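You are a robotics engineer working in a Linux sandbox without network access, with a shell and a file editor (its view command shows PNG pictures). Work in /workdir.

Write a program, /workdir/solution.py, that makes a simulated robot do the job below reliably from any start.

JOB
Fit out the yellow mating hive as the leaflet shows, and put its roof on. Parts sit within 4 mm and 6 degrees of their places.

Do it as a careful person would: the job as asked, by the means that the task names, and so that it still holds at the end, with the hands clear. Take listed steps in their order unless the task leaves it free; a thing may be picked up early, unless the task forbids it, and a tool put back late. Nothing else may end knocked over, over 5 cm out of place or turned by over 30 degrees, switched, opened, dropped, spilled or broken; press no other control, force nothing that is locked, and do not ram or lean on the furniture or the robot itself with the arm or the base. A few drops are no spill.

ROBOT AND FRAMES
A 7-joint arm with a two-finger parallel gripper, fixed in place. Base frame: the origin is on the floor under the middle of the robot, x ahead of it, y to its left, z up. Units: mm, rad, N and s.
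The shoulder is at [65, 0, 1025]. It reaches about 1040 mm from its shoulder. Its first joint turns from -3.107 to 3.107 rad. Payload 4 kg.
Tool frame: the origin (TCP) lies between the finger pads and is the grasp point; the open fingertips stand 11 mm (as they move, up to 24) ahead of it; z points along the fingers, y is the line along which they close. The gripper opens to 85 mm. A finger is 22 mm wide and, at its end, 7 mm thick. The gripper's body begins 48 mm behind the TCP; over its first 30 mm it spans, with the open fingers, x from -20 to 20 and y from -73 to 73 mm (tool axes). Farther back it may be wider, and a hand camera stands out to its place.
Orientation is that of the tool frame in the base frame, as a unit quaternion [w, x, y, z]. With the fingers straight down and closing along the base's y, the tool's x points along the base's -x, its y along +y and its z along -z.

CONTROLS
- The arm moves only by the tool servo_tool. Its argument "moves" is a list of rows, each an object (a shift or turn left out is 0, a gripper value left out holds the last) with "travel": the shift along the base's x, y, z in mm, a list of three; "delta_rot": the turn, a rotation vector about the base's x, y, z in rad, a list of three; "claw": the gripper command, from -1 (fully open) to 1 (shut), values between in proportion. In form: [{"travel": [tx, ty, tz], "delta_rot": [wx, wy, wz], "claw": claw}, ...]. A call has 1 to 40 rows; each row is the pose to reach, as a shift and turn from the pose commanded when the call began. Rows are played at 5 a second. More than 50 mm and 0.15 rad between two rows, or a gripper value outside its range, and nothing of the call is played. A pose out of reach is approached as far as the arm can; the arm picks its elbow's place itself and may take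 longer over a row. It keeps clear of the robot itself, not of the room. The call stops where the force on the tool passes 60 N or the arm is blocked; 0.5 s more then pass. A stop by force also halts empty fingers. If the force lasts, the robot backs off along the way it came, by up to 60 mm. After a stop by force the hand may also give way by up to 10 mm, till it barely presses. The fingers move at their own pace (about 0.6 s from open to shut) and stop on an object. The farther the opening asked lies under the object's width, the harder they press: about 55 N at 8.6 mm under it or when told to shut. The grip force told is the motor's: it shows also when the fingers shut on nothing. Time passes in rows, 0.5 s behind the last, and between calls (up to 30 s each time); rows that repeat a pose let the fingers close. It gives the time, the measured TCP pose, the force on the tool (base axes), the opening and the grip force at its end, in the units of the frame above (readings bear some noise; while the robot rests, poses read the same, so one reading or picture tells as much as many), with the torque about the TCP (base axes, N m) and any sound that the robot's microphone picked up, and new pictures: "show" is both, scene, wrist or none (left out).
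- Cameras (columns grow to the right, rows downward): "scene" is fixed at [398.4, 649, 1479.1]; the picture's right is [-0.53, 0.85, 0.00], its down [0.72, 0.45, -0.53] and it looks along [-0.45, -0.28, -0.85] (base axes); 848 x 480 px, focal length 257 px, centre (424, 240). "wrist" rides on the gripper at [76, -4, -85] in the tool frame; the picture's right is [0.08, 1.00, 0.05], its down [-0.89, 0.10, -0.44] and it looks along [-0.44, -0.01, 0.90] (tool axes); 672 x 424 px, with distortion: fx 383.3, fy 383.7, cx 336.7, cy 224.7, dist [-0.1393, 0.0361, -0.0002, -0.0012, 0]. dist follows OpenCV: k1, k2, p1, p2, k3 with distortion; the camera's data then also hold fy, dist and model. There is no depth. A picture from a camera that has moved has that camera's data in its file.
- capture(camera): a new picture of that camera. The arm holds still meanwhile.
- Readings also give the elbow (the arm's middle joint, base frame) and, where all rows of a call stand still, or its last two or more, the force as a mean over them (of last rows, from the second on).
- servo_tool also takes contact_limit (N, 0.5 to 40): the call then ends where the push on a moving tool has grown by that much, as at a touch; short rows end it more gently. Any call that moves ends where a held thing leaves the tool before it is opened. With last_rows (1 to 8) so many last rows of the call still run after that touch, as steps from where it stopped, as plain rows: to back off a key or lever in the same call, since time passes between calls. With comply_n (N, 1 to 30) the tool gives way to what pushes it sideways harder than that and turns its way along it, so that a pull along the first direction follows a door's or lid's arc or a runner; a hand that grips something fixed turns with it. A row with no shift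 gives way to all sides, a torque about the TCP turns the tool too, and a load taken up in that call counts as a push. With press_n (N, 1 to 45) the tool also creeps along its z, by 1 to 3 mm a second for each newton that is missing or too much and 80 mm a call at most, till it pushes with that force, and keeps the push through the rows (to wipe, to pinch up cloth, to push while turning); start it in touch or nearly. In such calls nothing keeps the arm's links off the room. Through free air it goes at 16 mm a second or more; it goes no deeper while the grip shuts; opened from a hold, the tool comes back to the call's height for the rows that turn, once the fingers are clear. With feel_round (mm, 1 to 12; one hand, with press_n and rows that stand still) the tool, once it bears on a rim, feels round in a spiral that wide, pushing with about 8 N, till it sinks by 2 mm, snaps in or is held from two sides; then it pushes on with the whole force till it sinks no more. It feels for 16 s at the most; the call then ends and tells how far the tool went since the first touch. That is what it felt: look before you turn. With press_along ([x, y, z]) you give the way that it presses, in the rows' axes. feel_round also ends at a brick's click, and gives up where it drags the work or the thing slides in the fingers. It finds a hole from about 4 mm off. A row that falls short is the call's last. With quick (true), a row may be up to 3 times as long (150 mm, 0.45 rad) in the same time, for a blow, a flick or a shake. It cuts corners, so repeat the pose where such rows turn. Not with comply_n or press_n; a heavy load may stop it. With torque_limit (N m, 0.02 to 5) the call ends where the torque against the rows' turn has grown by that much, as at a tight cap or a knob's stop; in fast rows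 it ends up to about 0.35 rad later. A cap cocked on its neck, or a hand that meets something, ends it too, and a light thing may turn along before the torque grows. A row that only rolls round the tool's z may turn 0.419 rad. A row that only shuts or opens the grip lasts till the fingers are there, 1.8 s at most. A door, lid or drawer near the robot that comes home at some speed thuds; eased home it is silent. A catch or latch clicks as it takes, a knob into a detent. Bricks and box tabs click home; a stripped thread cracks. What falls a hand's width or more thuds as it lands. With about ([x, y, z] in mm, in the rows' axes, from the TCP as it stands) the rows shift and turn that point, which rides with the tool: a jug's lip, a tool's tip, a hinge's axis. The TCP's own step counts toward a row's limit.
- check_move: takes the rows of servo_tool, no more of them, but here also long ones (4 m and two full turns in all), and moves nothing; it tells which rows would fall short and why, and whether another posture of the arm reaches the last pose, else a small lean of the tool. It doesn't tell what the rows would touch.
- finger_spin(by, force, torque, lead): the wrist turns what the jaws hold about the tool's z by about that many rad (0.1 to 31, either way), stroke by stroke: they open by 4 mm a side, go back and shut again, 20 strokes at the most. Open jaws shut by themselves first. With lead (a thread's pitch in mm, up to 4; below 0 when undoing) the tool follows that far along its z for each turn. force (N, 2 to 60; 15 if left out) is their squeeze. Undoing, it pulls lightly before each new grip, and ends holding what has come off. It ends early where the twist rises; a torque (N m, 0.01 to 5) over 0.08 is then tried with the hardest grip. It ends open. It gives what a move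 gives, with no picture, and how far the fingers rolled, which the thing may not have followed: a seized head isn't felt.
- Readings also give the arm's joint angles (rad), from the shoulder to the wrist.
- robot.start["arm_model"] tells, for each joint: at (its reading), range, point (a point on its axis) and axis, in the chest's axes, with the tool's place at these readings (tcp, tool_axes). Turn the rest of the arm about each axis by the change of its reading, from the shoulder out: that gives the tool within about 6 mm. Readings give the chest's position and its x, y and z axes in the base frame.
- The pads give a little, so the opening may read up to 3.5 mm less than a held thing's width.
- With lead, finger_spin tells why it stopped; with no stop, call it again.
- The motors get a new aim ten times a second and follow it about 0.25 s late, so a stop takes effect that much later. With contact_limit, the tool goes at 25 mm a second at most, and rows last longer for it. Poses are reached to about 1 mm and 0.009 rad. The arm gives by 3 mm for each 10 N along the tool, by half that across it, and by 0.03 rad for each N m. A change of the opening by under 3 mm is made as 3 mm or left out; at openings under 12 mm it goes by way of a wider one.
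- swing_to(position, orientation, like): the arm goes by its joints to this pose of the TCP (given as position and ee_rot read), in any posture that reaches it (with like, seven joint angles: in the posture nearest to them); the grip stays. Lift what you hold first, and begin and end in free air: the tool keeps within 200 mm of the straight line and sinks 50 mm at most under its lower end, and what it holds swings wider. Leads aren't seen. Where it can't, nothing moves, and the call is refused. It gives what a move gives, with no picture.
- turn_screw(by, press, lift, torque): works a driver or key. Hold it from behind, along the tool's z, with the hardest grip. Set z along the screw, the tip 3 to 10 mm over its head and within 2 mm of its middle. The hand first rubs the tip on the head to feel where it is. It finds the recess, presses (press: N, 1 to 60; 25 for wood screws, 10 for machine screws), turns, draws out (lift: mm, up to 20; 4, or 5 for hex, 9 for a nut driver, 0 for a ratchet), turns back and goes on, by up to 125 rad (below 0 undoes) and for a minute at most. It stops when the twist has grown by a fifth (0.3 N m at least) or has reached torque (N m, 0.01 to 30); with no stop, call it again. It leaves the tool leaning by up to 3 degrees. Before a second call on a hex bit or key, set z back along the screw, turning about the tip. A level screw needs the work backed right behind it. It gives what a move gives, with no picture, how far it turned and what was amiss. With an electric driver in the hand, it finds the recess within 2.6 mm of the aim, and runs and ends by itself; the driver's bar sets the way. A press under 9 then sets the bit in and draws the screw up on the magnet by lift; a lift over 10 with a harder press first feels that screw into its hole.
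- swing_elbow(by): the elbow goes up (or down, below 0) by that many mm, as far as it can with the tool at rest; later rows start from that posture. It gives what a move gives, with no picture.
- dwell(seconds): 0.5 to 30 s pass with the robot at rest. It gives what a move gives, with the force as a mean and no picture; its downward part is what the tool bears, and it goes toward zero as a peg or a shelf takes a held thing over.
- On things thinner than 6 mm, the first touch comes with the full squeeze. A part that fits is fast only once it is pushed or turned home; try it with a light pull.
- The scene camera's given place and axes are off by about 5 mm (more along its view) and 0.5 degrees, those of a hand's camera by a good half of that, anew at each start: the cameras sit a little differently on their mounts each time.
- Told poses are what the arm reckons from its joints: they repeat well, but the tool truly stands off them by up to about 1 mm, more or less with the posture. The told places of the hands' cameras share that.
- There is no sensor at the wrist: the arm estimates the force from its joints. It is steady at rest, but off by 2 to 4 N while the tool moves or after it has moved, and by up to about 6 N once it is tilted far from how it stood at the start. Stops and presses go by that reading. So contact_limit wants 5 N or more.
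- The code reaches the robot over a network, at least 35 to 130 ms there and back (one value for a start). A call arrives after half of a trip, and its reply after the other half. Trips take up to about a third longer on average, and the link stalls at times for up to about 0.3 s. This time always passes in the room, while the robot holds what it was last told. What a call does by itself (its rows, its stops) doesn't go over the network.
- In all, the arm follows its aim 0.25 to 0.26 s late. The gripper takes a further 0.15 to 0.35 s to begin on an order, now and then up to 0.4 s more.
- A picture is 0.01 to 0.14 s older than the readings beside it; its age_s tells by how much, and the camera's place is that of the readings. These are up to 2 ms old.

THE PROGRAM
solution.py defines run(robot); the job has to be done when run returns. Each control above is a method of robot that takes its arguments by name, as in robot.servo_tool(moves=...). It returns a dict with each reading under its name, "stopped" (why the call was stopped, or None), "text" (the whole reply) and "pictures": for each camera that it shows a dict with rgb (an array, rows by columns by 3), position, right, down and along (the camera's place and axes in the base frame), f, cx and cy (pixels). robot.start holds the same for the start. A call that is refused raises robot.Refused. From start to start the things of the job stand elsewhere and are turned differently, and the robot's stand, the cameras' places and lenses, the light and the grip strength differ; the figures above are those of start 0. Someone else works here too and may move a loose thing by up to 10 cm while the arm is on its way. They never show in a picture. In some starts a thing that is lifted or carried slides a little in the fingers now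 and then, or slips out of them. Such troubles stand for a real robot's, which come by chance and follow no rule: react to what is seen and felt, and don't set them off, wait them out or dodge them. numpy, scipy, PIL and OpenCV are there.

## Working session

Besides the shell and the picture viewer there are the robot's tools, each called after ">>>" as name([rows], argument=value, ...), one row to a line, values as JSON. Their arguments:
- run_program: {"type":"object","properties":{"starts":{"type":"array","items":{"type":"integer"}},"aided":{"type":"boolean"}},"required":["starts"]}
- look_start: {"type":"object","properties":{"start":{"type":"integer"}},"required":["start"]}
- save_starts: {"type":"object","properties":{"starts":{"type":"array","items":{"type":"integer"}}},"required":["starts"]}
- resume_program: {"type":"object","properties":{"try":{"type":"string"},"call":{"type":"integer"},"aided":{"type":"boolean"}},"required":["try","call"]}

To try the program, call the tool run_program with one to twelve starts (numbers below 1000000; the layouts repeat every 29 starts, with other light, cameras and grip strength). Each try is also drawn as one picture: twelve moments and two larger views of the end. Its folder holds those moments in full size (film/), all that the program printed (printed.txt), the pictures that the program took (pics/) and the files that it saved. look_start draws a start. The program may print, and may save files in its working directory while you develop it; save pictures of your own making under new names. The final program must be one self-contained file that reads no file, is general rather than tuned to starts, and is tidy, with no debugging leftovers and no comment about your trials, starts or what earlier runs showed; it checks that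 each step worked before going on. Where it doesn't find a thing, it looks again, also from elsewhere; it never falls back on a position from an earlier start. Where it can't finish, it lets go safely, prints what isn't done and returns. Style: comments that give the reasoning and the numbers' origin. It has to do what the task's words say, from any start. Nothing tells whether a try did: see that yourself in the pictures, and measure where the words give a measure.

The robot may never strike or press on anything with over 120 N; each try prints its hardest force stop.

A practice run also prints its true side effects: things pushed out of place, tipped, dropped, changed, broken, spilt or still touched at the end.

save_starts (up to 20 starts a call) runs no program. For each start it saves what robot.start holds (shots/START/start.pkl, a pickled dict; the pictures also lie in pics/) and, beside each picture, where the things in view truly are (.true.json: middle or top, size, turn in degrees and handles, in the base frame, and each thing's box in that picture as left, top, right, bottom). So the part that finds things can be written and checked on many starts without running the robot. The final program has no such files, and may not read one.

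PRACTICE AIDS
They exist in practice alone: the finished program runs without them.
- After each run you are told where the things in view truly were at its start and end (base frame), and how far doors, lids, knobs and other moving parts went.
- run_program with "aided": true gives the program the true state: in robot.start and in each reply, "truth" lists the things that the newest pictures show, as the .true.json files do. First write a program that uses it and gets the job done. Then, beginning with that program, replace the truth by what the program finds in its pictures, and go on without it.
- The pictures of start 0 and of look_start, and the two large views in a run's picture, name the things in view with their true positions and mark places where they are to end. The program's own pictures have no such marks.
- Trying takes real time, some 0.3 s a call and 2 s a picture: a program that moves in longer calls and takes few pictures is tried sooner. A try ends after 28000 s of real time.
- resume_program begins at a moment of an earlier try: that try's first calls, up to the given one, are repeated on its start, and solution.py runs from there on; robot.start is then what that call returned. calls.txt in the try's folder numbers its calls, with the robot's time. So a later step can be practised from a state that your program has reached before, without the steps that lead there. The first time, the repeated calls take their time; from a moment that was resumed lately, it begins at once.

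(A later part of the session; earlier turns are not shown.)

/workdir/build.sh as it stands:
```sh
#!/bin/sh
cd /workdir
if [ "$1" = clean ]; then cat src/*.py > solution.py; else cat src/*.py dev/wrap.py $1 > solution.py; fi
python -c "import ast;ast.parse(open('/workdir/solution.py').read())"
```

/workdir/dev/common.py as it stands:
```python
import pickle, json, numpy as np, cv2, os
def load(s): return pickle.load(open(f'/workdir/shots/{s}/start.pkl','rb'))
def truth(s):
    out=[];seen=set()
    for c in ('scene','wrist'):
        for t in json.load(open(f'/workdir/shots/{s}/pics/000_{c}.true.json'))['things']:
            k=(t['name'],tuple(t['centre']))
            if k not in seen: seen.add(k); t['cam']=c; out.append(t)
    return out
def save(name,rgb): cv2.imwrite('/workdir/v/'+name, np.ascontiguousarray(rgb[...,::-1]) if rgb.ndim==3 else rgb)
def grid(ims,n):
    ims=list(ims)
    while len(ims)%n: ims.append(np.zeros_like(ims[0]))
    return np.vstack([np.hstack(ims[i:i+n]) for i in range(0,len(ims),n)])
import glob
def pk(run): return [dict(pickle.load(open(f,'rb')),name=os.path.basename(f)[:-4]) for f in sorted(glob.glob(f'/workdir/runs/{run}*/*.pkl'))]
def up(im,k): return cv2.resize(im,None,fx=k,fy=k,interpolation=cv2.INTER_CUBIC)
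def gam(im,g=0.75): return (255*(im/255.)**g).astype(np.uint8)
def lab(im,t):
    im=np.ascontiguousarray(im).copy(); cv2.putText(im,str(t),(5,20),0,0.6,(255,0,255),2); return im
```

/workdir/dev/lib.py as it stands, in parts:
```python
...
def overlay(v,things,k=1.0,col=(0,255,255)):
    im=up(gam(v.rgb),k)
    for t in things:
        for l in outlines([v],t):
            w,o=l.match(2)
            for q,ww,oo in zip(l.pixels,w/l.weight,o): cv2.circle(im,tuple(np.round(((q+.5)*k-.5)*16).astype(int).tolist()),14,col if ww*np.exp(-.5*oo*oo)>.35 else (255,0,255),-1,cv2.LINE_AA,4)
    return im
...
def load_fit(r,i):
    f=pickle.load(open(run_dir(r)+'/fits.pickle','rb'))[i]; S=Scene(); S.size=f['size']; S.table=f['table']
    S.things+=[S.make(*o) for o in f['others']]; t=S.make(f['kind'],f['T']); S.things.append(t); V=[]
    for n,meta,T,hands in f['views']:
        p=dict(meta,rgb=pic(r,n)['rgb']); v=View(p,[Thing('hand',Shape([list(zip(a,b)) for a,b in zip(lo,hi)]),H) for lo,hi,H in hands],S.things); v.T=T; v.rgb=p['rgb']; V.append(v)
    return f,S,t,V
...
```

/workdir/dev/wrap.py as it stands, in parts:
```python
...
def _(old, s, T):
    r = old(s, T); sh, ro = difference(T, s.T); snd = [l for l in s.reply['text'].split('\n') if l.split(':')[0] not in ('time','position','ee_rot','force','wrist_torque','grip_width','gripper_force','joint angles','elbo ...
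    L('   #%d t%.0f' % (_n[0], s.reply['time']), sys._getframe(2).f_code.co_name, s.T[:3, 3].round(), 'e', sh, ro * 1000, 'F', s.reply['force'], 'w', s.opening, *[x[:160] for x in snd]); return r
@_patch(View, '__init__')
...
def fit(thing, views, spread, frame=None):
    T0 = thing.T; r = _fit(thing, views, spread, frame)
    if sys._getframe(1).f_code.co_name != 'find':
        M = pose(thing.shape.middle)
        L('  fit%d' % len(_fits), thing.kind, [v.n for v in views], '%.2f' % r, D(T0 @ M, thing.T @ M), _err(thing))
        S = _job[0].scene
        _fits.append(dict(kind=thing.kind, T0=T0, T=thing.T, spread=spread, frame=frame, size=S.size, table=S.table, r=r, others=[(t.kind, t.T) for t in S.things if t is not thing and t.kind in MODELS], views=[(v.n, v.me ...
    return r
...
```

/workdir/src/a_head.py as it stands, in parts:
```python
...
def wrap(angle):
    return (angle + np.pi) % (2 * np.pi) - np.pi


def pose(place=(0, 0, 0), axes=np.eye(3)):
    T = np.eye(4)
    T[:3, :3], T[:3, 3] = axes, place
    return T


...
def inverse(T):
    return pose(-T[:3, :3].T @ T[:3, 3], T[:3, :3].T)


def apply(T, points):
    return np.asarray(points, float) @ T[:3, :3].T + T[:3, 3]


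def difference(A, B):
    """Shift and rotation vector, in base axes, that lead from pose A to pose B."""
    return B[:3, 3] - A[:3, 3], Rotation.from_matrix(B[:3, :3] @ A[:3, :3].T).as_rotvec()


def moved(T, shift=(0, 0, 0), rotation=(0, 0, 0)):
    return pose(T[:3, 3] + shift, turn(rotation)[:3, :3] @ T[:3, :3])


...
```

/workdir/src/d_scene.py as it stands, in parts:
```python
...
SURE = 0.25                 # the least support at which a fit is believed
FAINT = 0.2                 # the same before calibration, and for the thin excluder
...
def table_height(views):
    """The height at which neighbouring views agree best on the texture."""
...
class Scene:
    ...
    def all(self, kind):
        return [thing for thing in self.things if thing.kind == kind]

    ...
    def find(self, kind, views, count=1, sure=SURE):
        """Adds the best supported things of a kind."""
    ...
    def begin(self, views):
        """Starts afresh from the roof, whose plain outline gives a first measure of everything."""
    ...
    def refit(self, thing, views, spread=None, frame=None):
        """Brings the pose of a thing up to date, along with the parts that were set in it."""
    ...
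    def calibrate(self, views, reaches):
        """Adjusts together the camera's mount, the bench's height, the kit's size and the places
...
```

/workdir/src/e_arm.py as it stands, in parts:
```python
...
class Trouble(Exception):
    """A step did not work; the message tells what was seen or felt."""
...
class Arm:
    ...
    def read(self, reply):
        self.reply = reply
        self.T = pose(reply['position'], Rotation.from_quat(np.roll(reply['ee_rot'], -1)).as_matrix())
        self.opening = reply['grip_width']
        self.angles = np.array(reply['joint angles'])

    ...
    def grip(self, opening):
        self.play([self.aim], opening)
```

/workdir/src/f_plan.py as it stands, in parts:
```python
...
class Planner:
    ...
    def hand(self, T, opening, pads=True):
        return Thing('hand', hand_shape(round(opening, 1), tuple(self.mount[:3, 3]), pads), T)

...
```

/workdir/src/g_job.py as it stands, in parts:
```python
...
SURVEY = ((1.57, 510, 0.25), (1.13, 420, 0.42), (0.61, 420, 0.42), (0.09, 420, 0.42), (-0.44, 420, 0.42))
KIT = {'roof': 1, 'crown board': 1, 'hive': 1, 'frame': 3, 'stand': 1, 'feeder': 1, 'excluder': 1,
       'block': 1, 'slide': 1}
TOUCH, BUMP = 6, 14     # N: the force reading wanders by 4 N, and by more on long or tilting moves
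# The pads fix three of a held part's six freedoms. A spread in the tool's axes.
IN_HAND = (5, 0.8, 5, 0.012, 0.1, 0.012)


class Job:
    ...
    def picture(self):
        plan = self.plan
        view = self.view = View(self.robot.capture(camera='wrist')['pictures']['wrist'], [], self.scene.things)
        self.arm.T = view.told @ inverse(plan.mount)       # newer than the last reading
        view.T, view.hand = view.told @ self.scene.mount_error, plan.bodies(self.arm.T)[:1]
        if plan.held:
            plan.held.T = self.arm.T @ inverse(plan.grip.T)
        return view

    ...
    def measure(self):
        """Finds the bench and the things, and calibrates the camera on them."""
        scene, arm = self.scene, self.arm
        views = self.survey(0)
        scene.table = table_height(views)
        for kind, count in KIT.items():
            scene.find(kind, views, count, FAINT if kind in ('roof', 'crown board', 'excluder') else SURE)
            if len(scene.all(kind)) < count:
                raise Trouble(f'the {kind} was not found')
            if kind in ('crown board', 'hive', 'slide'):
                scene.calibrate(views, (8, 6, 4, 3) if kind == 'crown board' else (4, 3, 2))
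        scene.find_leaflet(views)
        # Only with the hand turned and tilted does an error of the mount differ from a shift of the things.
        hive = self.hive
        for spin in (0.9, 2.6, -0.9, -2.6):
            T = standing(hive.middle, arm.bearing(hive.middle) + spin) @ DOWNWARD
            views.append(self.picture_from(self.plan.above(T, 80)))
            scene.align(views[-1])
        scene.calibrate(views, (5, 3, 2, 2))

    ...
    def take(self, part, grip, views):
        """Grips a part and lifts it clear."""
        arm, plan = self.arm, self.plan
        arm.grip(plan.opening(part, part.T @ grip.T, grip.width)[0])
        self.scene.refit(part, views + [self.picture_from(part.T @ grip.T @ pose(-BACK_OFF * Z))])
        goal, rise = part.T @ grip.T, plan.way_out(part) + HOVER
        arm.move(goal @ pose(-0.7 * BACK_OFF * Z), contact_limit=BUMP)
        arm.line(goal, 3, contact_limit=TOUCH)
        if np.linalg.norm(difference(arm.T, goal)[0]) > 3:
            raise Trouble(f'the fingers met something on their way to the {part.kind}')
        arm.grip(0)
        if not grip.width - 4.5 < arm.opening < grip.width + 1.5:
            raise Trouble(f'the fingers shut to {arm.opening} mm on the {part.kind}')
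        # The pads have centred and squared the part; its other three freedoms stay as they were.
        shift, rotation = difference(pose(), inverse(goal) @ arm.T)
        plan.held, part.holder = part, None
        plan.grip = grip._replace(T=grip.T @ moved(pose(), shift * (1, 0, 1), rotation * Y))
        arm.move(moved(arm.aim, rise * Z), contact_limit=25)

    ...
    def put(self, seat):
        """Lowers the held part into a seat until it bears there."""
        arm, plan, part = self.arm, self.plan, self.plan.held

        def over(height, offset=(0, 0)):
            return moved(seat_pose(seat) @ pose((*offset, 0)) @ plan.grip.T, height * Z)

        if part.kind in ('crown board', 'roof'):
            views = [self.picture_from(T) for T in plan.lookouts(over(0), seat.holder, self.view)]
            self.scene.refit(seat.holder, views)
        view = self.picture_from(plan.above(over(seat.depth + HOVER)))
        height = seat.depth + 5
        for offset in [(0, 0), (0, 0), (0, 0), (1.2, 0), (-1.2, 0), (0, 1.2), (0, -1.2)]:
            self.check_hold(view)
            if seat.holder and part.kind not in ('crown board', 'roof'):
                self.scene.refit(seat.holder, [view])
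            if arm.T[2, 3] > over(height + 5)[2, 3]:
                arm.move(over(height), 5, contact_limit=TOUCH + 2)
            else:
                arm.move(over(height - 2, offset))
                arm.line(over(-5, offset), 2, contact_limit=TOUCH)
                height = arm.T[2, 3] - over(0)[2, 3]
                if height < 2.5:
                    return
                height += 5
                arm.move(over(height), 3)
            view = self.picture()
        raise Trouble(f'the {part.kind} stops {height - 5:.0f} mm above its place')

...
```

```bash
cd /workdir && python - <<'E'
p='src/g_job.py'; s=open(p).read()
s=s.replace('''# The pads fix three of a held part's six freedoms. A spread in the tool's axes.
IN_HAND = (5, 0.8, 5, 0.012, 0.1, 0.012)
''','''# Spreads of a held part in the tool's axes: what the pads leave free, and the play in the rest.
SLIDING, SETTLING = (7, 0.1, 7, 0.001, 0.12, 0.001), (0.7, 1, 0.7, 0.012, 0.01, 0.012)
''')
s=s.replace("KIT = {'roof': 1, 'crown board': 1, 'hive': 1, 'frame': 3, 'stand': 1, 'feeder': 1, 'excluder': 1,\n       'block': 1, 'slide': 1}",
"KIT = ('roof', 'crown board', 'hive', 'frame', 'frame', 'frame', 'stand', 'feeder', 'excluder', 'block', 'slide')")
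s=s.replace('''        scene.table = table_height(views)
        for kind, count in KIT.items():
            scene.find(kind, views, count, FAINT if kind in ('roof', 'crown board', 'excluder') else SURE)
            if len(scene.all(kind)) < count:
                raise Trouble(f'the {kind} was not found')
            if kind in ('crown board', 'hive', 'slide'):
                scene.calibrate(views, (8, 6, 4, 3) if kind == 'crown board' else (4, 3, 2))
''','''        scene.begin(views)
        for kind in KIT:
            if len(scene.all(kind)) < KIT.count(kind):
                scene.find(kind, views, KIT.count(kind), FAINT if kind == 'excluder' else 0.4)
            if len(scene.all(kind)) < KIT.count(kind):
                raise Trouble(f'the {kind} was not found')
            if kind in ('crown board', 'hive', 'slide'):
                scene.calibrate(views, (4, 3, 2))
''').replace("(0.9, 2.6, -0.9, -2.6)","(-1.6, 0, 1.6)")
s=s.replace('''        # The pads have centred and squared the part; its other three freedoms stay as they were.
        shift, rotation = difference(pose(), inverse(goal) @ arm.T)
        plan.held, part.holder = part, None
        plan.grip = grip._replace(T=grip.T @ moved(pose(), shift * (1, 0, 1), rotation * Y))
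''','''        plan.held, part.holder, self.meant = part, None, grip.T
        plan.grip = grip._replace(T=inverse(part.T) @ arm.T)
''')
s=s.replace('''        plan = self.plan
        self.scene.refit(plan.held, [view], IN_HAND, self.arm.T @ pose(12 * Z))
        plan.grip = plan.grip._replace(T=inverse(plan.held.T) @ self.arm.T)
''','''        plan, tool = self.plan, self.arm.T
        # The pads have centred and squared the part; its other three freedoms stay as they were.
        shift, rotation = difference(pose(), inverse(self.meant) @ plan.grip.T)
        plan.held.T = tool @ inverse(self.meant @ moved(pose(), shift * (1, 0, 1), rotation * Y))
        for spread in (SETTLING, SLIDING):
            fit(plan.held, [view], spread, tool @ pose(12 * Z))
        self.scene.refit(plan.held, [view], SETTLING, tool @ pose(12 * Z))
        plan.grip = plan.grip._replace(T=inverse(plan.held.T) @ tool)
''')
s=s.replace("if height < 2.5:","if height < min(seat.depth / 2, 5 if part.kind == 'frame' else 12):")
open(p,'w').write(s)
p='dev/wrap.py'; s=open(p).read()
s=s.replace("'chest axes','truth')]","'chest axes','truth','mean force',\"joints allow a turn about the tool's z of\")]").replace("*[x[:160] for x in snd]","*[x.replace('the force on the tool changed by as much as was asked','TOUCH').split('; the rest')[0][:200] for x in snd]")
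open(p,'w').write(s)
E
./build.sh; grep -m1 "stopped in" runs/014_start3/log.txt
```

```text
   #40 t95 play [ 410.  432.  930.] e [-0.  -0.1 69.7] [ 0.6 -1.8  3.4] F [1.1, 0.3, -0.5] w 2.8 joints allow a turn about the tool's z of: [1.92, -5.411] stopped in row 9: the force on the tool changed by as much as was asked; the commanded pose now lies on the row's line, as far along as the tool got
```

>>> run_program(starts=[1,3], aided=true)

```text
start 1: the program ran to its end; ended at 221 s after 110 calls; force stops 0; side effects: nuc frame is still touched; picture: runs/015_start1/film.png
truly, at the start (base frame, mm): hive body middle [510.0, 257.0, 796.0], turned 123.0 degrees; wax frame middle [291.0, 443.0, 804.0], turned 119.0 degrees; wax frame middle [318.0, 395.0, 804.0], turned 119.0 degrees; wax frame middle [345.0, 347.0, 804.0], turned 119.0 degrees; queen excluder middle [365.0, 574.0, 792.0], turned -88.0 degrees; entrance slide middle [183.0, 483.0, 741.0], turned -157.0 degrees; fondant feeder middle [835.0, -249.0, 784.0], turned 155.0 degrees; crown board middle [589.0, -74.0, 747.0], turned -59.0 degrees; hive roof middle [780.0, 34.0, 764.0], turned 20.0 degrees; frame stand middle [318.0, 395.0, 790.0], turned -61.0 degrees; mating hive leaflet middle [753.0, 445.0, 879.0], turned -62.0 degrees
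truly, at the end (base frame, mm): hive body middle [509.0, 257.0, 796.0], turned 123.0 degrees; wax frame middle [291.0, 443.0, 804.0], turned 119.0 degrees; wax frame middle [539.0, 181.0, 820.0], turned 123.0 degrees; wax frame middle [345.0, 347.0, 804.0], turned 119.0 degrees; queen excluder middle [480.0, 271.0, 796.0], turned -57.0 degrees; entrance slide middle [183.0, 483.0, 741.0], turned -157.0 degrees; fondant feeder middle [460.0, 305.0, 794.0], turned -57.0 degrees; crown board middle [589.0, -74.0, 747.0], turned -59.0 degrees; hive roof middle [780.0, 34.0, 764.0], turned 20.0 degrees; frame stand middle [318.0, 395.0, 790.0], turned -61.0 degrees; mating hive leaflet middle [753.0, 445.0, 879.0], turned -62.0 degrees
Not done: the frame stops 12 mm above its place

start 3: the program ran to its end; ended at 104 s after 44 calls; force stops 0; side effects: none; picture: runs/015_start3/film.png
truly, at the start (base frame, mm): hive body middle [400.0, 400.0, 788.0], turned 38.0 degrees; wax frame middle [142.0, 567.0, 796.0], turned 128.0 degrees; wax frame middle [176.0, 524.0, 796.0], turned 128.0 degrees; wax frame middle [209.0, 482.0, 796.0], turned 128.0 degrees; queen excluder middle [90.0, 645.0, 785.0], turned -53.0 degrees; fondant feeder middle [771.0, -6.0, 777.0], turned 42.0 degrees; crown board middle [502.0, 94.0, 741.0], turned 125.0 degrees; hive roof middle [741.0, 298.0, 758.0], turned 38.0 degrees; frame stand middle [176.0, 524.0, 782.0], turned -52.0 degrees; slotted block middle [57.0, 621.0, 745.0], turned -53.0 degrees; mating hive leaflet middle [535.0, 689.0, 864.0], turned -36.0 degrees
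truly, at the end (base frame, mm): hive body middle [400.0, 400.0, 788.0], turned 39.0 degrees; wax frame middle [142.0, 567.0, 796.0], turned 128.0 degrees; wax frame middle [176.0, 524.0, 796.0], turned 128.0 degrees; wax frame middle [209.0, 482.0, 796.0], turned 128.0 degrees; queen excluder middle [411.0, 429.0, 789.0], turned -141.0 degrees; fondant feeder middle [771.0, -6.0, 777.0], turned 42.0 degrees; crown board middle [502.0, 94.0, 741.0], turned 125.0 degrees; hive roof middle [741.0, 298.0, 758.0], turned 38.0 degrees; frame stand middle [176.0, 524.0, 782.0], turned -52.0 degrees; mating hive leaflet middle [535.0, 689.0, 864.0], turned -36.0 degrees; slotted block middle [57.0, 621.0, 745.0], turned -53.0 degrees
Not done: the excluder sits 4.7 mm off its place
```

```bash
cd /workdir; sed -i 's/\.split(.; the rest.)/.split("; the commanded")/' dev/wrap.py; grep -v swing runs/015_start1/log.txt | sed 's/; the commanded.*//' | cut -c1-170 | sed -n '1p;14,128p;$p'; tail -9 runs/015_start3/log.txt | cut -c1-170
```

```text
  fit0 roof [4, 6, 8, 10, 12] 0.34 [4.9 4.5 -0.4 | -0.0 -0.0 0.6] ERR 0.1,1.9,-1.2/0.6 tilt 0
   stand [ 316.7  394.9  789.2] 119 ERR -1.3,-0.1,-0.8/0.1 tilt 0 
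   feeder [ 834.8 -249.6  783. ] 155 ERR -0.2,-0.6,-1.0/0.2 tilt 0 
   excluder [ 363.7  575.7  791.7] 92 ERR -1.3,1.7,-0.3/-0.3 tilt 1 
   block [ 321.9  573.1  751.2] -88 ERR -1.1,0.1,-0.8/-0.0 tilt 0 
   slide [ 181.2  483.8  741.6] -157 ERR -1.8,0.8,0.6/0.5 tilt 76 
   leaflet [ 754.1  458.8  882.2] -60 ERR 1.1,13.8,3.2/2.0 tilt 0
BRING excluder cpu 22
  fit6 excluder [23] 0.72 [-2.0 -1.3 0.1 | -0.0 -1.1 0.4] ERR 0.0,-0.3,-0.3/0.0 tilt 1
  choose 229 [  0.   0.  95.] lean 0 w 3 hive
TAKE excluder cpu 23
   #24 t66 play [ 364.  587.  929.] e [-0.4  0.2  0.3] [-0.8 -3.2 -5.1] F [0.5, 0.1, 0.2] w 27.8
   #27 t73 play [ 365.  570.  883.] e [-0.1 -0.1 -0.2] [ 1.9 -0.7  2.8] F [-0.1, 0.0, 0.5] w 27.8
  fit7 excluder [23, 28] 0.71 [-0.4 0.2 0.5 | -0.0 1.0 -0.0] ERR -0.1,-0.7,0.2/0.0 tilt 1
   #29 t74 play [ 365.  572.  871.] e [ 0.2 -0.1  0.5] [-1.4 -2.3  2.9] F [0.2, -0.8, -0.2] w 27.8
   #30 t77 play [ 365.  572.  839.] e [ 0.  -0.3  0.2] [-1.4 -2.3  2.9] F [-1.4, -0.1, -0.4] w 27.8
   #31 t78 play [ 365.  572.  839.] e [ 0.  -0.3  0.2] [ 0.6 -2.3  2.9] F [-1.4, 0.2, -0.4] w 3.0
   #32 t81 play [ 365.  572.  884.] e [ 0.  -0.1  0.3] [-1.4 -2.3  2.9] F [0.6, 0.3, 0.0] w 3.0
PUT cpu 23
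   #33 t85 play [ 365.  572.  964.] e [-0.2  0.   0.2] [-1.4 -2.3  2.9] F [-0.1, 0.9, -1.8] w 3.0
  fit8 excluder [35] 0.30 [0.0 -0.0 -0.0 | -0.0 0.1 0.1] ERR 0.0,-0.1,0.4/0.5 tilt 0
  fit9 excluder [35] 0.31 [-0.0 -0.7 -0.2 | -0.6 0.0 -0.0] ERR 0.6,0.3,0.3/0.5 tilt 0
  fit10 excluder [35] 0.31 [-0.1 -0.0 -0.0 | -0.0 0.1 0.0] ERR 0.7,0.2,0.3/0.5 tilt 0
  fit11 hive [35] 0.75 [-0.2 0.3 -0.5 | -0.1 -0.0 0.0] ERR -0.8,0.1,-1.3/0.3 tilt 0
   #36 t90 play [ 481.  271.  953.] e [ 0.1 -0.7 -0. ] [ 3.4 -7.6  2.5] F [-0.3, 1.1, -0.5] w 3.0
  fit12 excluder [37] 0.27 [-0.0 -0.0 0.0 | 0.0 0.1 0.1] ERR 0.3,0.3,0.3/0.4 tilt 0
  fit13 excluder [37] 0.26 [-0.0 -0.2 0.2 | -0.0 0.0 0.0] ERR 0.5,0.4,0.5/0.4 tilt 0
  fit14 excluder [37] 0.27 [-0.0 0.0 0.0 | 0.0 0.0 0.0] ERR 0.5,0.4,0.5/0.5 tilt 0
  fit15 hive [37] 0.77 [-0.0 0.2 -0.2 | -0.1 -0.0 -0.0] ERR -0.8,0.1,-1.0/0.3 tilt 0
   #38 t91 play [ 481.  272.  951.] e [-0.3 -0.4 -0.4] [-2.2  2.3  4.6] F [-0.4, 0.5, 0.0] w 3.0
   #39 t100 play [ 481.  272.  871.] e [ 0.   0.1 -0.1] [ 2.2  1.5  2.6] F [-0.3, -0.2, 0.5] w 3.0
   #40 t104 play [ 482.  272.  843.] e [ 0.7  0.1  6. ] [ 6.4 -5.6  2.6] F [0.1, -0.3, 0.8] w 3.0 stopped in row 17: TOUCH
RELEASE cpu 23
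   #41 t105 play [ 480.  272.  843.] e [-1.5  0.   0.1] [-8.8  1.5 -1.9] F [-0.1, -0.6, -0.6] w 12.9
   #42 t107 play [ 481.  272.  889.] e [-0.7 -0.1  0.6] [-8.8  1.5 -1.9] F [0.1, 0.5, -1.0] w 12.9
   #43 t109 play [ 481.  272.  889.] e [-0.7 -0.2  0.6] [-8.8  1.5 -1.9] F [0.2, 0.4, -1.0] w 85.1
  fit16 hive [45] 0.80 [-0.2 0.2 -0.2 | 0.0 -0.0 0.2] ERR 0.2,-0.1,-1.0/0.5 tilt 0
  fit17 excluder [45] 0.53 [-0.2 1.5 -1.4 | -0.5 -0.2 0.4] ERR 1.1,0.4,-0.9/1.0 tilt 0
BRING feeder cpu 23
  fit18 feeder [47] 0.66 [0.1 0.0 0.3 | -0.0 0.0 -0.3] ERR -0.4,-0.6,-0.7/-0.2 tilt 0
  choose 159 [  5.1   0.   96. ] lean 21 w 12 hive
TAKE feeder cpu 23
   #48 t117 play [ 794. -235.  906.] e [-0.1 -0.  -0.1] [-0.  -3.3  1. ] F [0.1, 0.3, 0.2] w 35.9
   #50 t121 play [ 815. -240.  875.] e [ 0.   0.4 -0.1] [-1.1 -1.9  0.6] F [0.1, -0.5, 0.6] w 35.9
  fit19 feeder [47, 51] 0.69 [0.0 0.0 0.5 | -0.0 -0.0 0.0] ERR -0.4,-0.6,-0.5/-0.1 tilt 0
   #52 t122 play [ 820. -243.  863.] e [ 0.3 -0.4 -0.1] [-1.2 -2.  -0.1] F [0.9, -1.0, 0.2] w 35.9
   #53 t125 play [ 830. -248.  834.] e [-0.1 -0.2 -0.2] [-1.2 -2.  -0.1] F [0.5, -0.8, -0.5] w 35.9
   #54 t126 play [ 830. -248.  834.] e [-0.1 -0.1  0.1] [-1.2 -2.  -0.1] F [0.0, -0.9, -0.6] w 11.8
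   #55 t128 play [ 830. -248.  859.] e [-0.2 -0.4 -0.1] [-0.8 -0.1 -0.2] F [0.8, -0.7, -2.4] w 11.8
PUT cpu 23
   #56 t133 play [ 821. -245.  966.] e [ 0.3 -0.4  1.3] [-1.2 -2.  -0.1] F [0.1, -0.8, -1.1] w 11.8
  fit20 feeder [59] 0.68 [-0.2 -0.1 0.1 | -0.0 0.2 0.1] ERR -0.9,0.6,-0.4/0.4 tilt 0
  fit21 feeder [59] 0.75 [0.3 0.0 0.1 | 0.0 0.5 -0.0] ERR -0.7,0.4,-0.3/0.4 tilt 0
  fit22 feeder [59] 0.75 [0.0 -0.0 0.0 | -0.0 -0.0 -0.0] ERR -0.7,0.4,-0.3/0.3 tilt 0
  fit23 hive [59] 0.79 [0.0 0.3 0.0 | 0.0 -0.0 0.1] ERR -0.1,-0.2,-0.8/0.6 tilt 0
   #60 t141 play [ 461.  302.  954.] e [-0.5  0.3 -0.2] [ 2.2  1.1 -3.8] F [0.2, 0.1, -1.7] w 11.8
  fit24 feeder [61] 0.75 [-0.0 -0.1 -0.0 | -0.0 0.0 -0.0] ERR -0.5,0.4,-0.0/0.3 tilt 0
  fit25 feeder [61] 0.75 [0.0 -0.0 -0.0 | -0.0 0.0 -0.0] ERR -0.5,0.4,-0.0/0.3 tilt 0
  fit26 feeder [61] 0.75 [0.0 -0.0 -0.0 | -0.0 -0.0 -0.0] ERR -0.5,0.4,-0.0/0.3 tilt 0
  fit27 hive [61] 0.81 [0.1 -0.1 -0.0 | -0.0 0.0 -0.0] ERR -0.1,-0.1,-0.9/0.5 tilt 0
   #62 t142 play [ 461.  302.  952.] e [-0.2  0.1 -0.4] [ 2.2  1.6 -4.3] F [-0.4, 1.2, -1.9] w 11.8
   #63 t151 play [ 462.  302.  872.] e [ 0.2 -0.2  0.1] [ 2.2  1.6 -4.3] F [-0.9, 1.4, -3.6] w 11.8
   #64 t155 play [ 462.  302.  844.] e [ 0.2  0.3  6.2] [ 2.2  1.6 -4.3] F [0.2, 0.7, -3.3] w 11.8 stopped in row 17: TOUCH
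RELEASE cpu 23
   #65 t156 play [ 462.  302.  845.] e [ 0.2  0.1  0.3] [ 0.  0.  0.] F [0.3, 0.6, -1.3] w 22.6
   #66 t158 play [ 470.  288.  886.] e [-0.2 -0.4 -0. ] [ 1.7 -0.9 -0.3] F [-0.3, 1.1, -1.6] w 22.6
   #67 t159 play [ 470.  288.  895.] e [-0.5 -0.4  0.2] [ 0.  0.  0.] F [-0.3, 1.0, -1.0] w 22.6
   #68 t161 play [ 470.  288.  894.] e [-0.6 -0.6 -0.9] [ 0.6 -1.1  7.1] F [-0.5, 1.4, -0.3] w 84.7
  fit28 hive [70] 0.75 [0.1 0.1 -0.2 | 0.0 0.0 -0.1] ERR -0.2,-0.0,-1.0/0.5 tilt 0
  fit29 feeder [70] 0.68 [0.8 -0.0 -1.3 | -0.4 0.1 0.2] ERR -0.6,0.2,-1.1/0.4 tilt 0
BRING frame cpu 24
  fit30 frame [72] 0.83 [-1.6 0.1 0.3 | -0.1 -0.2 0.1] ERR -0.5,-0.0,-1.3/0.3 tilt 0
  choose 197 [  0.   0.  96.] lean 0 w 22 hive
TAKE frame cpu 25
   #73 t166 play [ 348.  398.  930.] e [ 0.1  0.1 -0.1] [-2.1  1.3 -0.5] F [0.5, 0.2, -0.2] w 45.9
  fit31 frame [72, 77] 0.84 [0.0 -0.0 0.1 | -0.0 -0.0 -0.1] ERR -0.4,0.0,-1.1/0.2 tilt 0
   #78 t178 play [ 317.  394.  886.] e [-0.4 -0.3 -0.3] [-0.3 -1.  -0.5] F [-0.3, -0.2, 1.2] w 45.9
   #79 t181 play [ 318.  395.  855.] e [ 0.1  0.3 -0.1] [-0.3 -1.  -0.5] F [-0.6, -0.1, -0.5] w 45.9
   #80 t182 play [ 318.  395.  855.] e [ 0.   0.3 -0.2] [ 1.1  1.4  2. ] F [-0.7, 0.0, -0.3] w 21.5
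   #81 t187 play [ 317.  394.  960.] e [-0.3 -0.3  0.4] [ 1.1  1.4 -0.5] F [0.1, 0.2, -0.9] w 21.5
PUT cpu 25
  fit32 frame [83] 0.69 [-0.1 -0.2 0.0 | -0.1 0.1 -0.0] ERR -0.4,-0.5,-1.0/0.3 tilt 0
  fit33 frame [83] 0.72 [-0.0 -0.3 1.0 | 0.1 0.0 0.0] ERR -0.1,-0.3,0.1/0.3 tilt 0
  fit34 frame [83] 0.74 [-0.1 0.0 0.0 | 0.0 0.1 -0.0] ERR -0.1,-0.3,0.1/0.3 tilt 0
  fit35 hive [83] 0.82 [0.3 0.1 -0.3 | -0.1 0.0 -0.1] ERR -0.5,0.1,-1.1/0.4 tilt 0
   #84 t191 play [ 540.  182.  952.] e [-0.1 -0.1 -0.1] [-1.5 -2.6 -2. ] F [0.0, 0.0, -1.1] w 21.5
  fit36 frame [85] 0.72 [-0.1 0.0 0.0 | 0.0 0.1 -0.0] ERR -0.5,-0.1,0.4/0.3 tilt 0
  fit37 frame [85] 0.72 [-0.0 -0.0 0.3 | 0.0 0.0 -0.0] ERR -0.4,-0.1,0.7/0.3 tilt 0
  fit38 frame [85] 0.72 [-0.0 0.0 0.0 | 0.0 0.1 -0.0] ERR -0.4,-0.1,0.7/0.3 tilt 0
  fit39 hive [85] 0.81 [0.2 0.2 -0.2 | -0.1 0.0 -0.0] ERR -0.7,0.2,-1.1/0.4 tilt 0
   #86 t192 play [ 540.  182.  950.] e [ 0.4  0.1 -0.3] [-1.4 -1.1 -1.6] F [0.7, 0.4, -1.7] w 21.5
   #87 t201 play [ 539.  182.  870.] e [-0.3  0.4 -0.2] [-0.   1.3 -1.5] F [-0.5, 0.3, -0.3] w 21.5
   #88 t202 play [ 539.  183.  866.] e [-0.   0.7 17.3] [-1.4 -1.1 -1.6] F [0.9, 0.2, 0.8] w 21.5 stopped in row 5: TOUCH
   #89 t204 play [ 539.  182.  871.] e [-0.1 -0.3  0. ] [-1.4 -1.1 -1.6] F [0.3, -0.1, -1.4] w 21.5
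  fit40 frame [90] 0.70 [-0.0 0.0 0.0 | -0.0 -0.0 0.0] ERR -0.2,0.6,0.2/0.4 tilt 0
  fit41 frame [90] 0.56 [-0.0 0.2 0.2 | -0.4 0.0 -0.0] ERR -0.4,0.5,0.4/0.4 tilt 0
  fit42 frame [90] 0.57 [-0.0 -0.0 0.0 | -0.0 -0.0 -0.0] ERR -0.4,0.5,0.5/0.3 tilt 0
  fit43 hive [90] 0.75 [-0.1 -0.1 -0.0 | -0.0 0.0 0.0] ERR -0.4,0.2,-0.8/0.4 tilt 0
   #91 t204 play [ 540.  182.  868.] e [-0.2 -0.6 -0.2] [ 2.8  4.7 -1. ] F [-0.2, 0.3, -0.8] w 21.5
   #92 t206 play [ 541.  182.  866.] e [ 0.5 -0.8 17.3] [ 2.1  0.3 -1. ] F [-0.2, 0.4, -0.5] w 21.5 stopped in row 5: TOUCH
   #93 t207 play [ 540.  183.  871.] e [-0.5  0.6  0.5] [ 2.1  0.3 -1. ] F [0.0, 0.8, -1.4] w 21.5
  fit44 frame [94] 0.56 [-0.0 0.0 -0.0 | -0.0 0.0 -0.0] ERR -0.3,0.5,1.1/0.3 tilt 0
  fit45 frame [94] 0.68 [0.0 -0.5 -0.1 | 0.1 -0.0 -0.0] ERR 0.2,0.8,0.9/0.3 tilt 0
  fit46 frame [94] 0.68 [0.0 -0.0 0.0 | -0.0 -0.0 -0.0] ERR 0.2,0.8,0.9/0.3 tilt 0
  fit47 hive [94] 0.75 [0.0 0.1 0.1 | -0.0 0.0 0.0] ERR -0.5,0.2,-0.7/0.4 tilt 0
   #95 t208 play [ 539.  183.  869.] e [-0.3  0.1 -0.1] [ 1.3  1.2 -1.4] F [-0.5, 1.0, 0.2] w 21.5
   #96 t210 play [ 539.  183.  866.] e [-0.4  0.1 17. ] [ 1.3  1.2 -1.4] F [-0.7, -0.4, 0.3] w 21.5 stopped in row 6: TOUCH
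   #97 t211 play [ 540.  182.  870.] e [ 0.3 -0.2 -0.5] [-0.6  0.7  6.9] F [-0.1, 0.4, -1.4] w 21.5
  fit48 frame [98] 0.69 [-0.0 0.0 -0.0 | 0.0 -0.0 -0.0] ERR 0.0,0.7,0.7/-0.2 tilt 0
  fit49 frame [98] 0.55 [-0.0 0.4 -0.0 | -0.2 0.0 -0.0] ERR -0.3,0.4,0.7/-0.2 tilt 0
  fit50 frame [98] 0.57 [-0.0 0.0 0.0 | -0.0 0.0 -0.0] ERR -0.3,0.4,0.7/-0.3 tilt 0
  fit51 hive [98] 0.74 [-0.1 0.3 -0.1 | -0.0 0.0 -0.0] ERR -0.6,-0.0,-0.9/0.4 tilt 0
   #99 t212 play [ 541.  181.  868.] e [-0.1  0.3 -0. ] [ 1.6 -2.5  7.5] F [-0.2, -1.0, -1.2] w 21.5
   #100 t213 play [ 541.  181.  866.] e [  0.2   0.3  17.2] [ 1.6 -2.5  7.5] F [-0.3, -0.4, 1.1] w 21.5 stopped in row 4: TOUCH
   #101 t214 play [ 540.  182.  871.] e [-0.  -0.1 -0.1] [-5.4 -0.4 -2.7] F [0.1, 0.1, -1.3] w 21.5
  fit52 frame [102] 0.58 [-0.0 0.0 -0.0 | 0.0 0.0 -0.0] ERR -0.3,0.4,0.1/0.2 tilt 1
END real 171 cpu 25 calls 110
RELEASE cpu 22
   #40 t98 play [ 411.  430.  840.] e [-0.9  0.8 -0.1] [-7.1 -5.5  0. ] F [1.3, -2.0, -0.9] w 12.9
   #41 t100 play [ 412.  431.  885.] e [-0.5  0.9  0.1] [-5.3 -6.3  0. ] F [-0.6, -1.1, -1.7] w 12.9
   #42 t102 play [ 412.  430.  884.] e [-0.6  0.2 -0.6] [-7.1 -5.5  0. ] F [1.2, 0.5, -0.4] w 85.0
   #43 t104 swing [ 388.  448.  914.] e [ 0.3  0.6  0.6] [ 0.8 -1.3  0.6] F [-0.8, -1.9, 1.4] w 85.0
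  fit16 hive [44] 0.72 [0.3 0.6 -0.3 | 0.0 0.0 0.1] ERR 0.1,0.5,-0.1/-0.4 tilt 0
  fit17 excluder [44] 0.51 [-1.6 -0.6 -1.8 | 0.3 0.2 0.0] ERR 0.8,-1.5,3.7/-0.4 tilt 1
TROUBLE the excluder sits 4.7 mm off its place
END real 87 cpu 23 calls 44
```

```bash
cd /workdir/dev && cat > one.py <<'E'
from lib import *
import sys
ims=[]
for a in sys.argv[2:]:
    f,S,t,V=load_fit(sys.argv[1],int(a.rstrip('r'))); ims.append(lab(overlay(V[-1],[] if a[-1]=='r' else [t],2),a))
save('a.png',np.vstack(ims))
E
python one.py 15_1 28 43r
```

```text
(no output)
```

View /workdir/v/a.png

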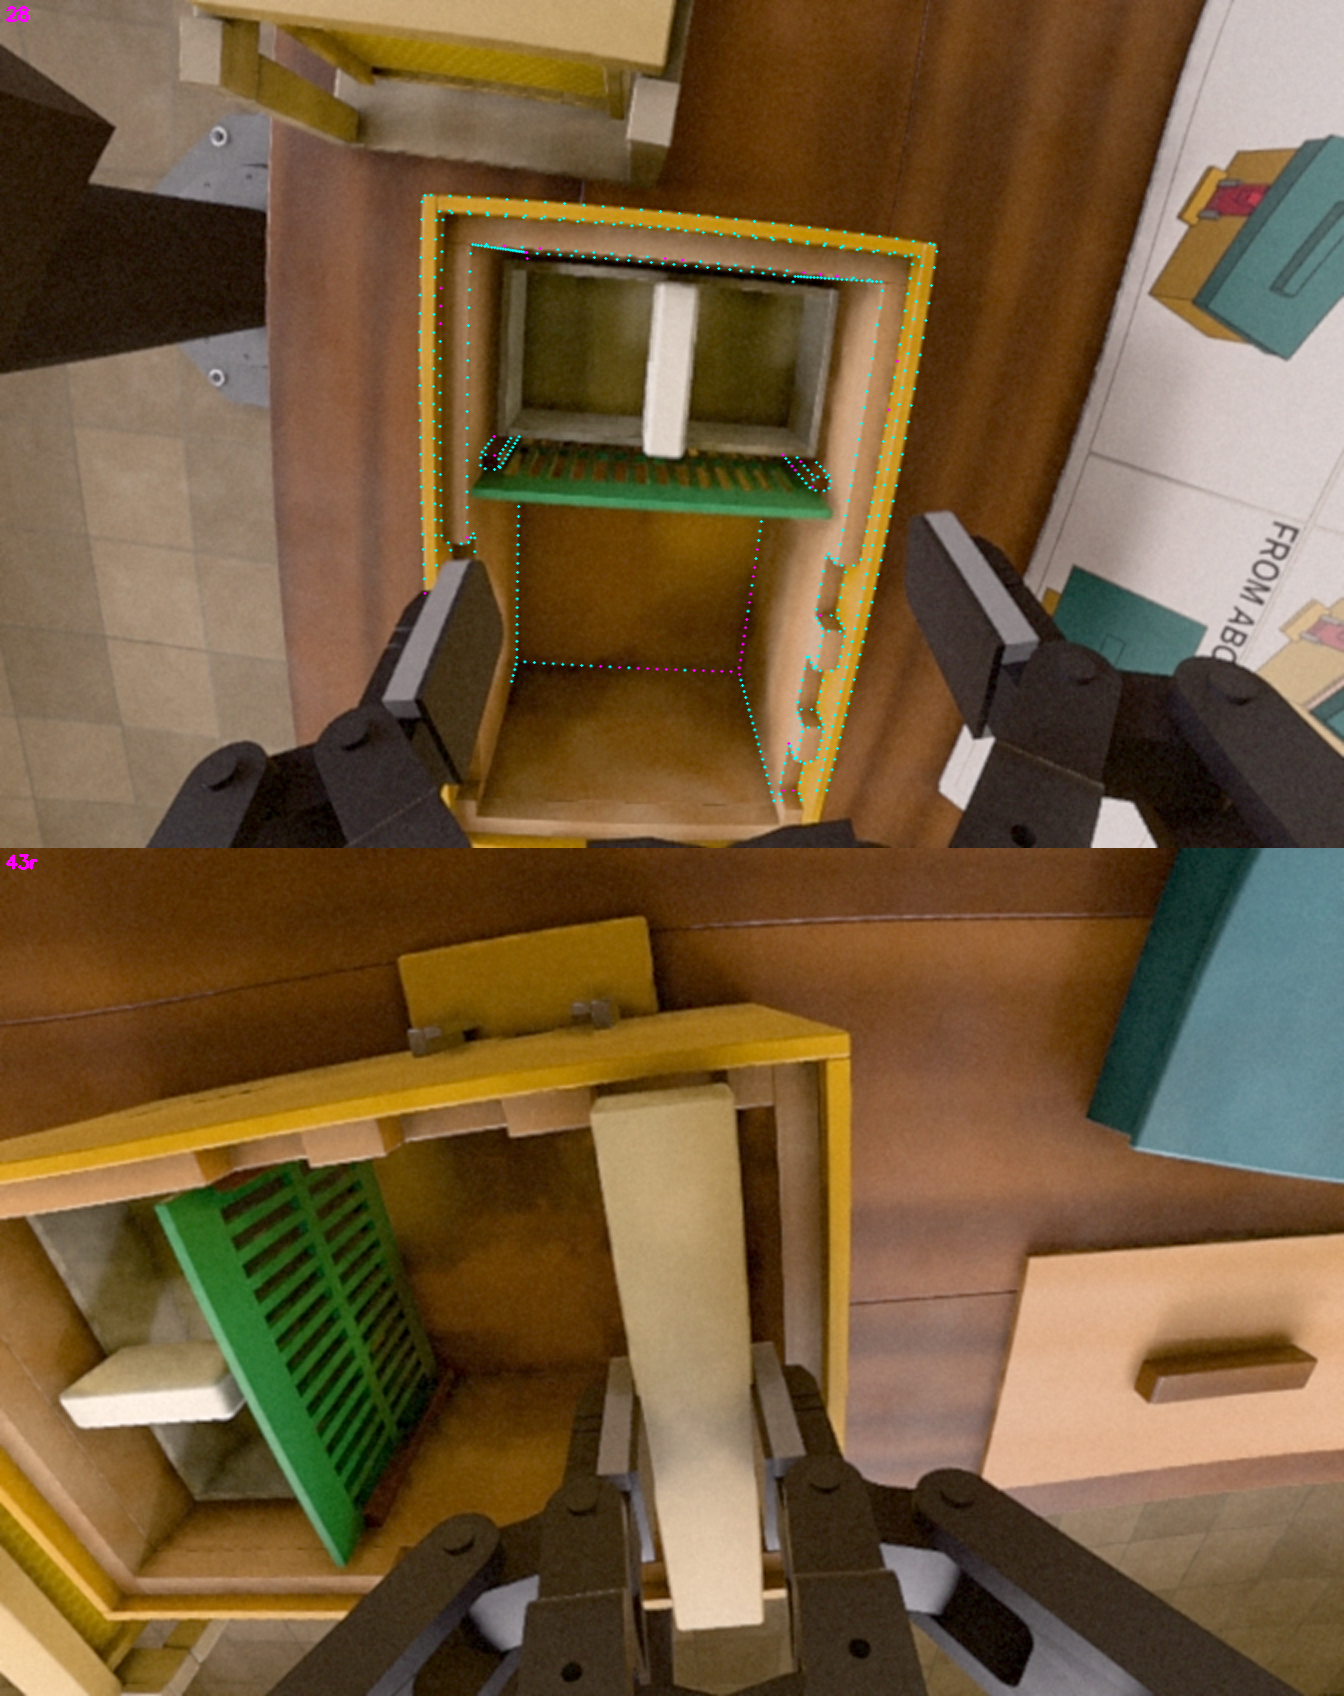

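```bash
cd /workdir/dev && cat > t15.py <<'E'
from lib import *
f,S,t,V=load_fit('15_1',43); v=V[-1]
a=overlay(v,[],5); b=overlay(v,[t],5)
print(apply(inverse(t.T),v.hand[0].T[:3,3]), apply(inverse(t.T),v.T[:3,3]),S.size)
save('a.png',np.vstack([np.hstack([a[400:800,1150:2200],]),np.hstack([b[400:800,1150:2200]]),a[1150:1800,1200:2250]]))
E
python t15.py; ls ../runs/015_start1/film
```

```text
[-80.3    0.93 133.47] [-82.41 -81.13 221.78] 0.9996136799096846
00_0s.png
01_14s.png
02_50s.png
03_64s.png
04_78s.png
05_90s.png
06_116s.png
07_133s.png
08_151s.png
09_170s.png
10_202s.png
11_221s.png
```

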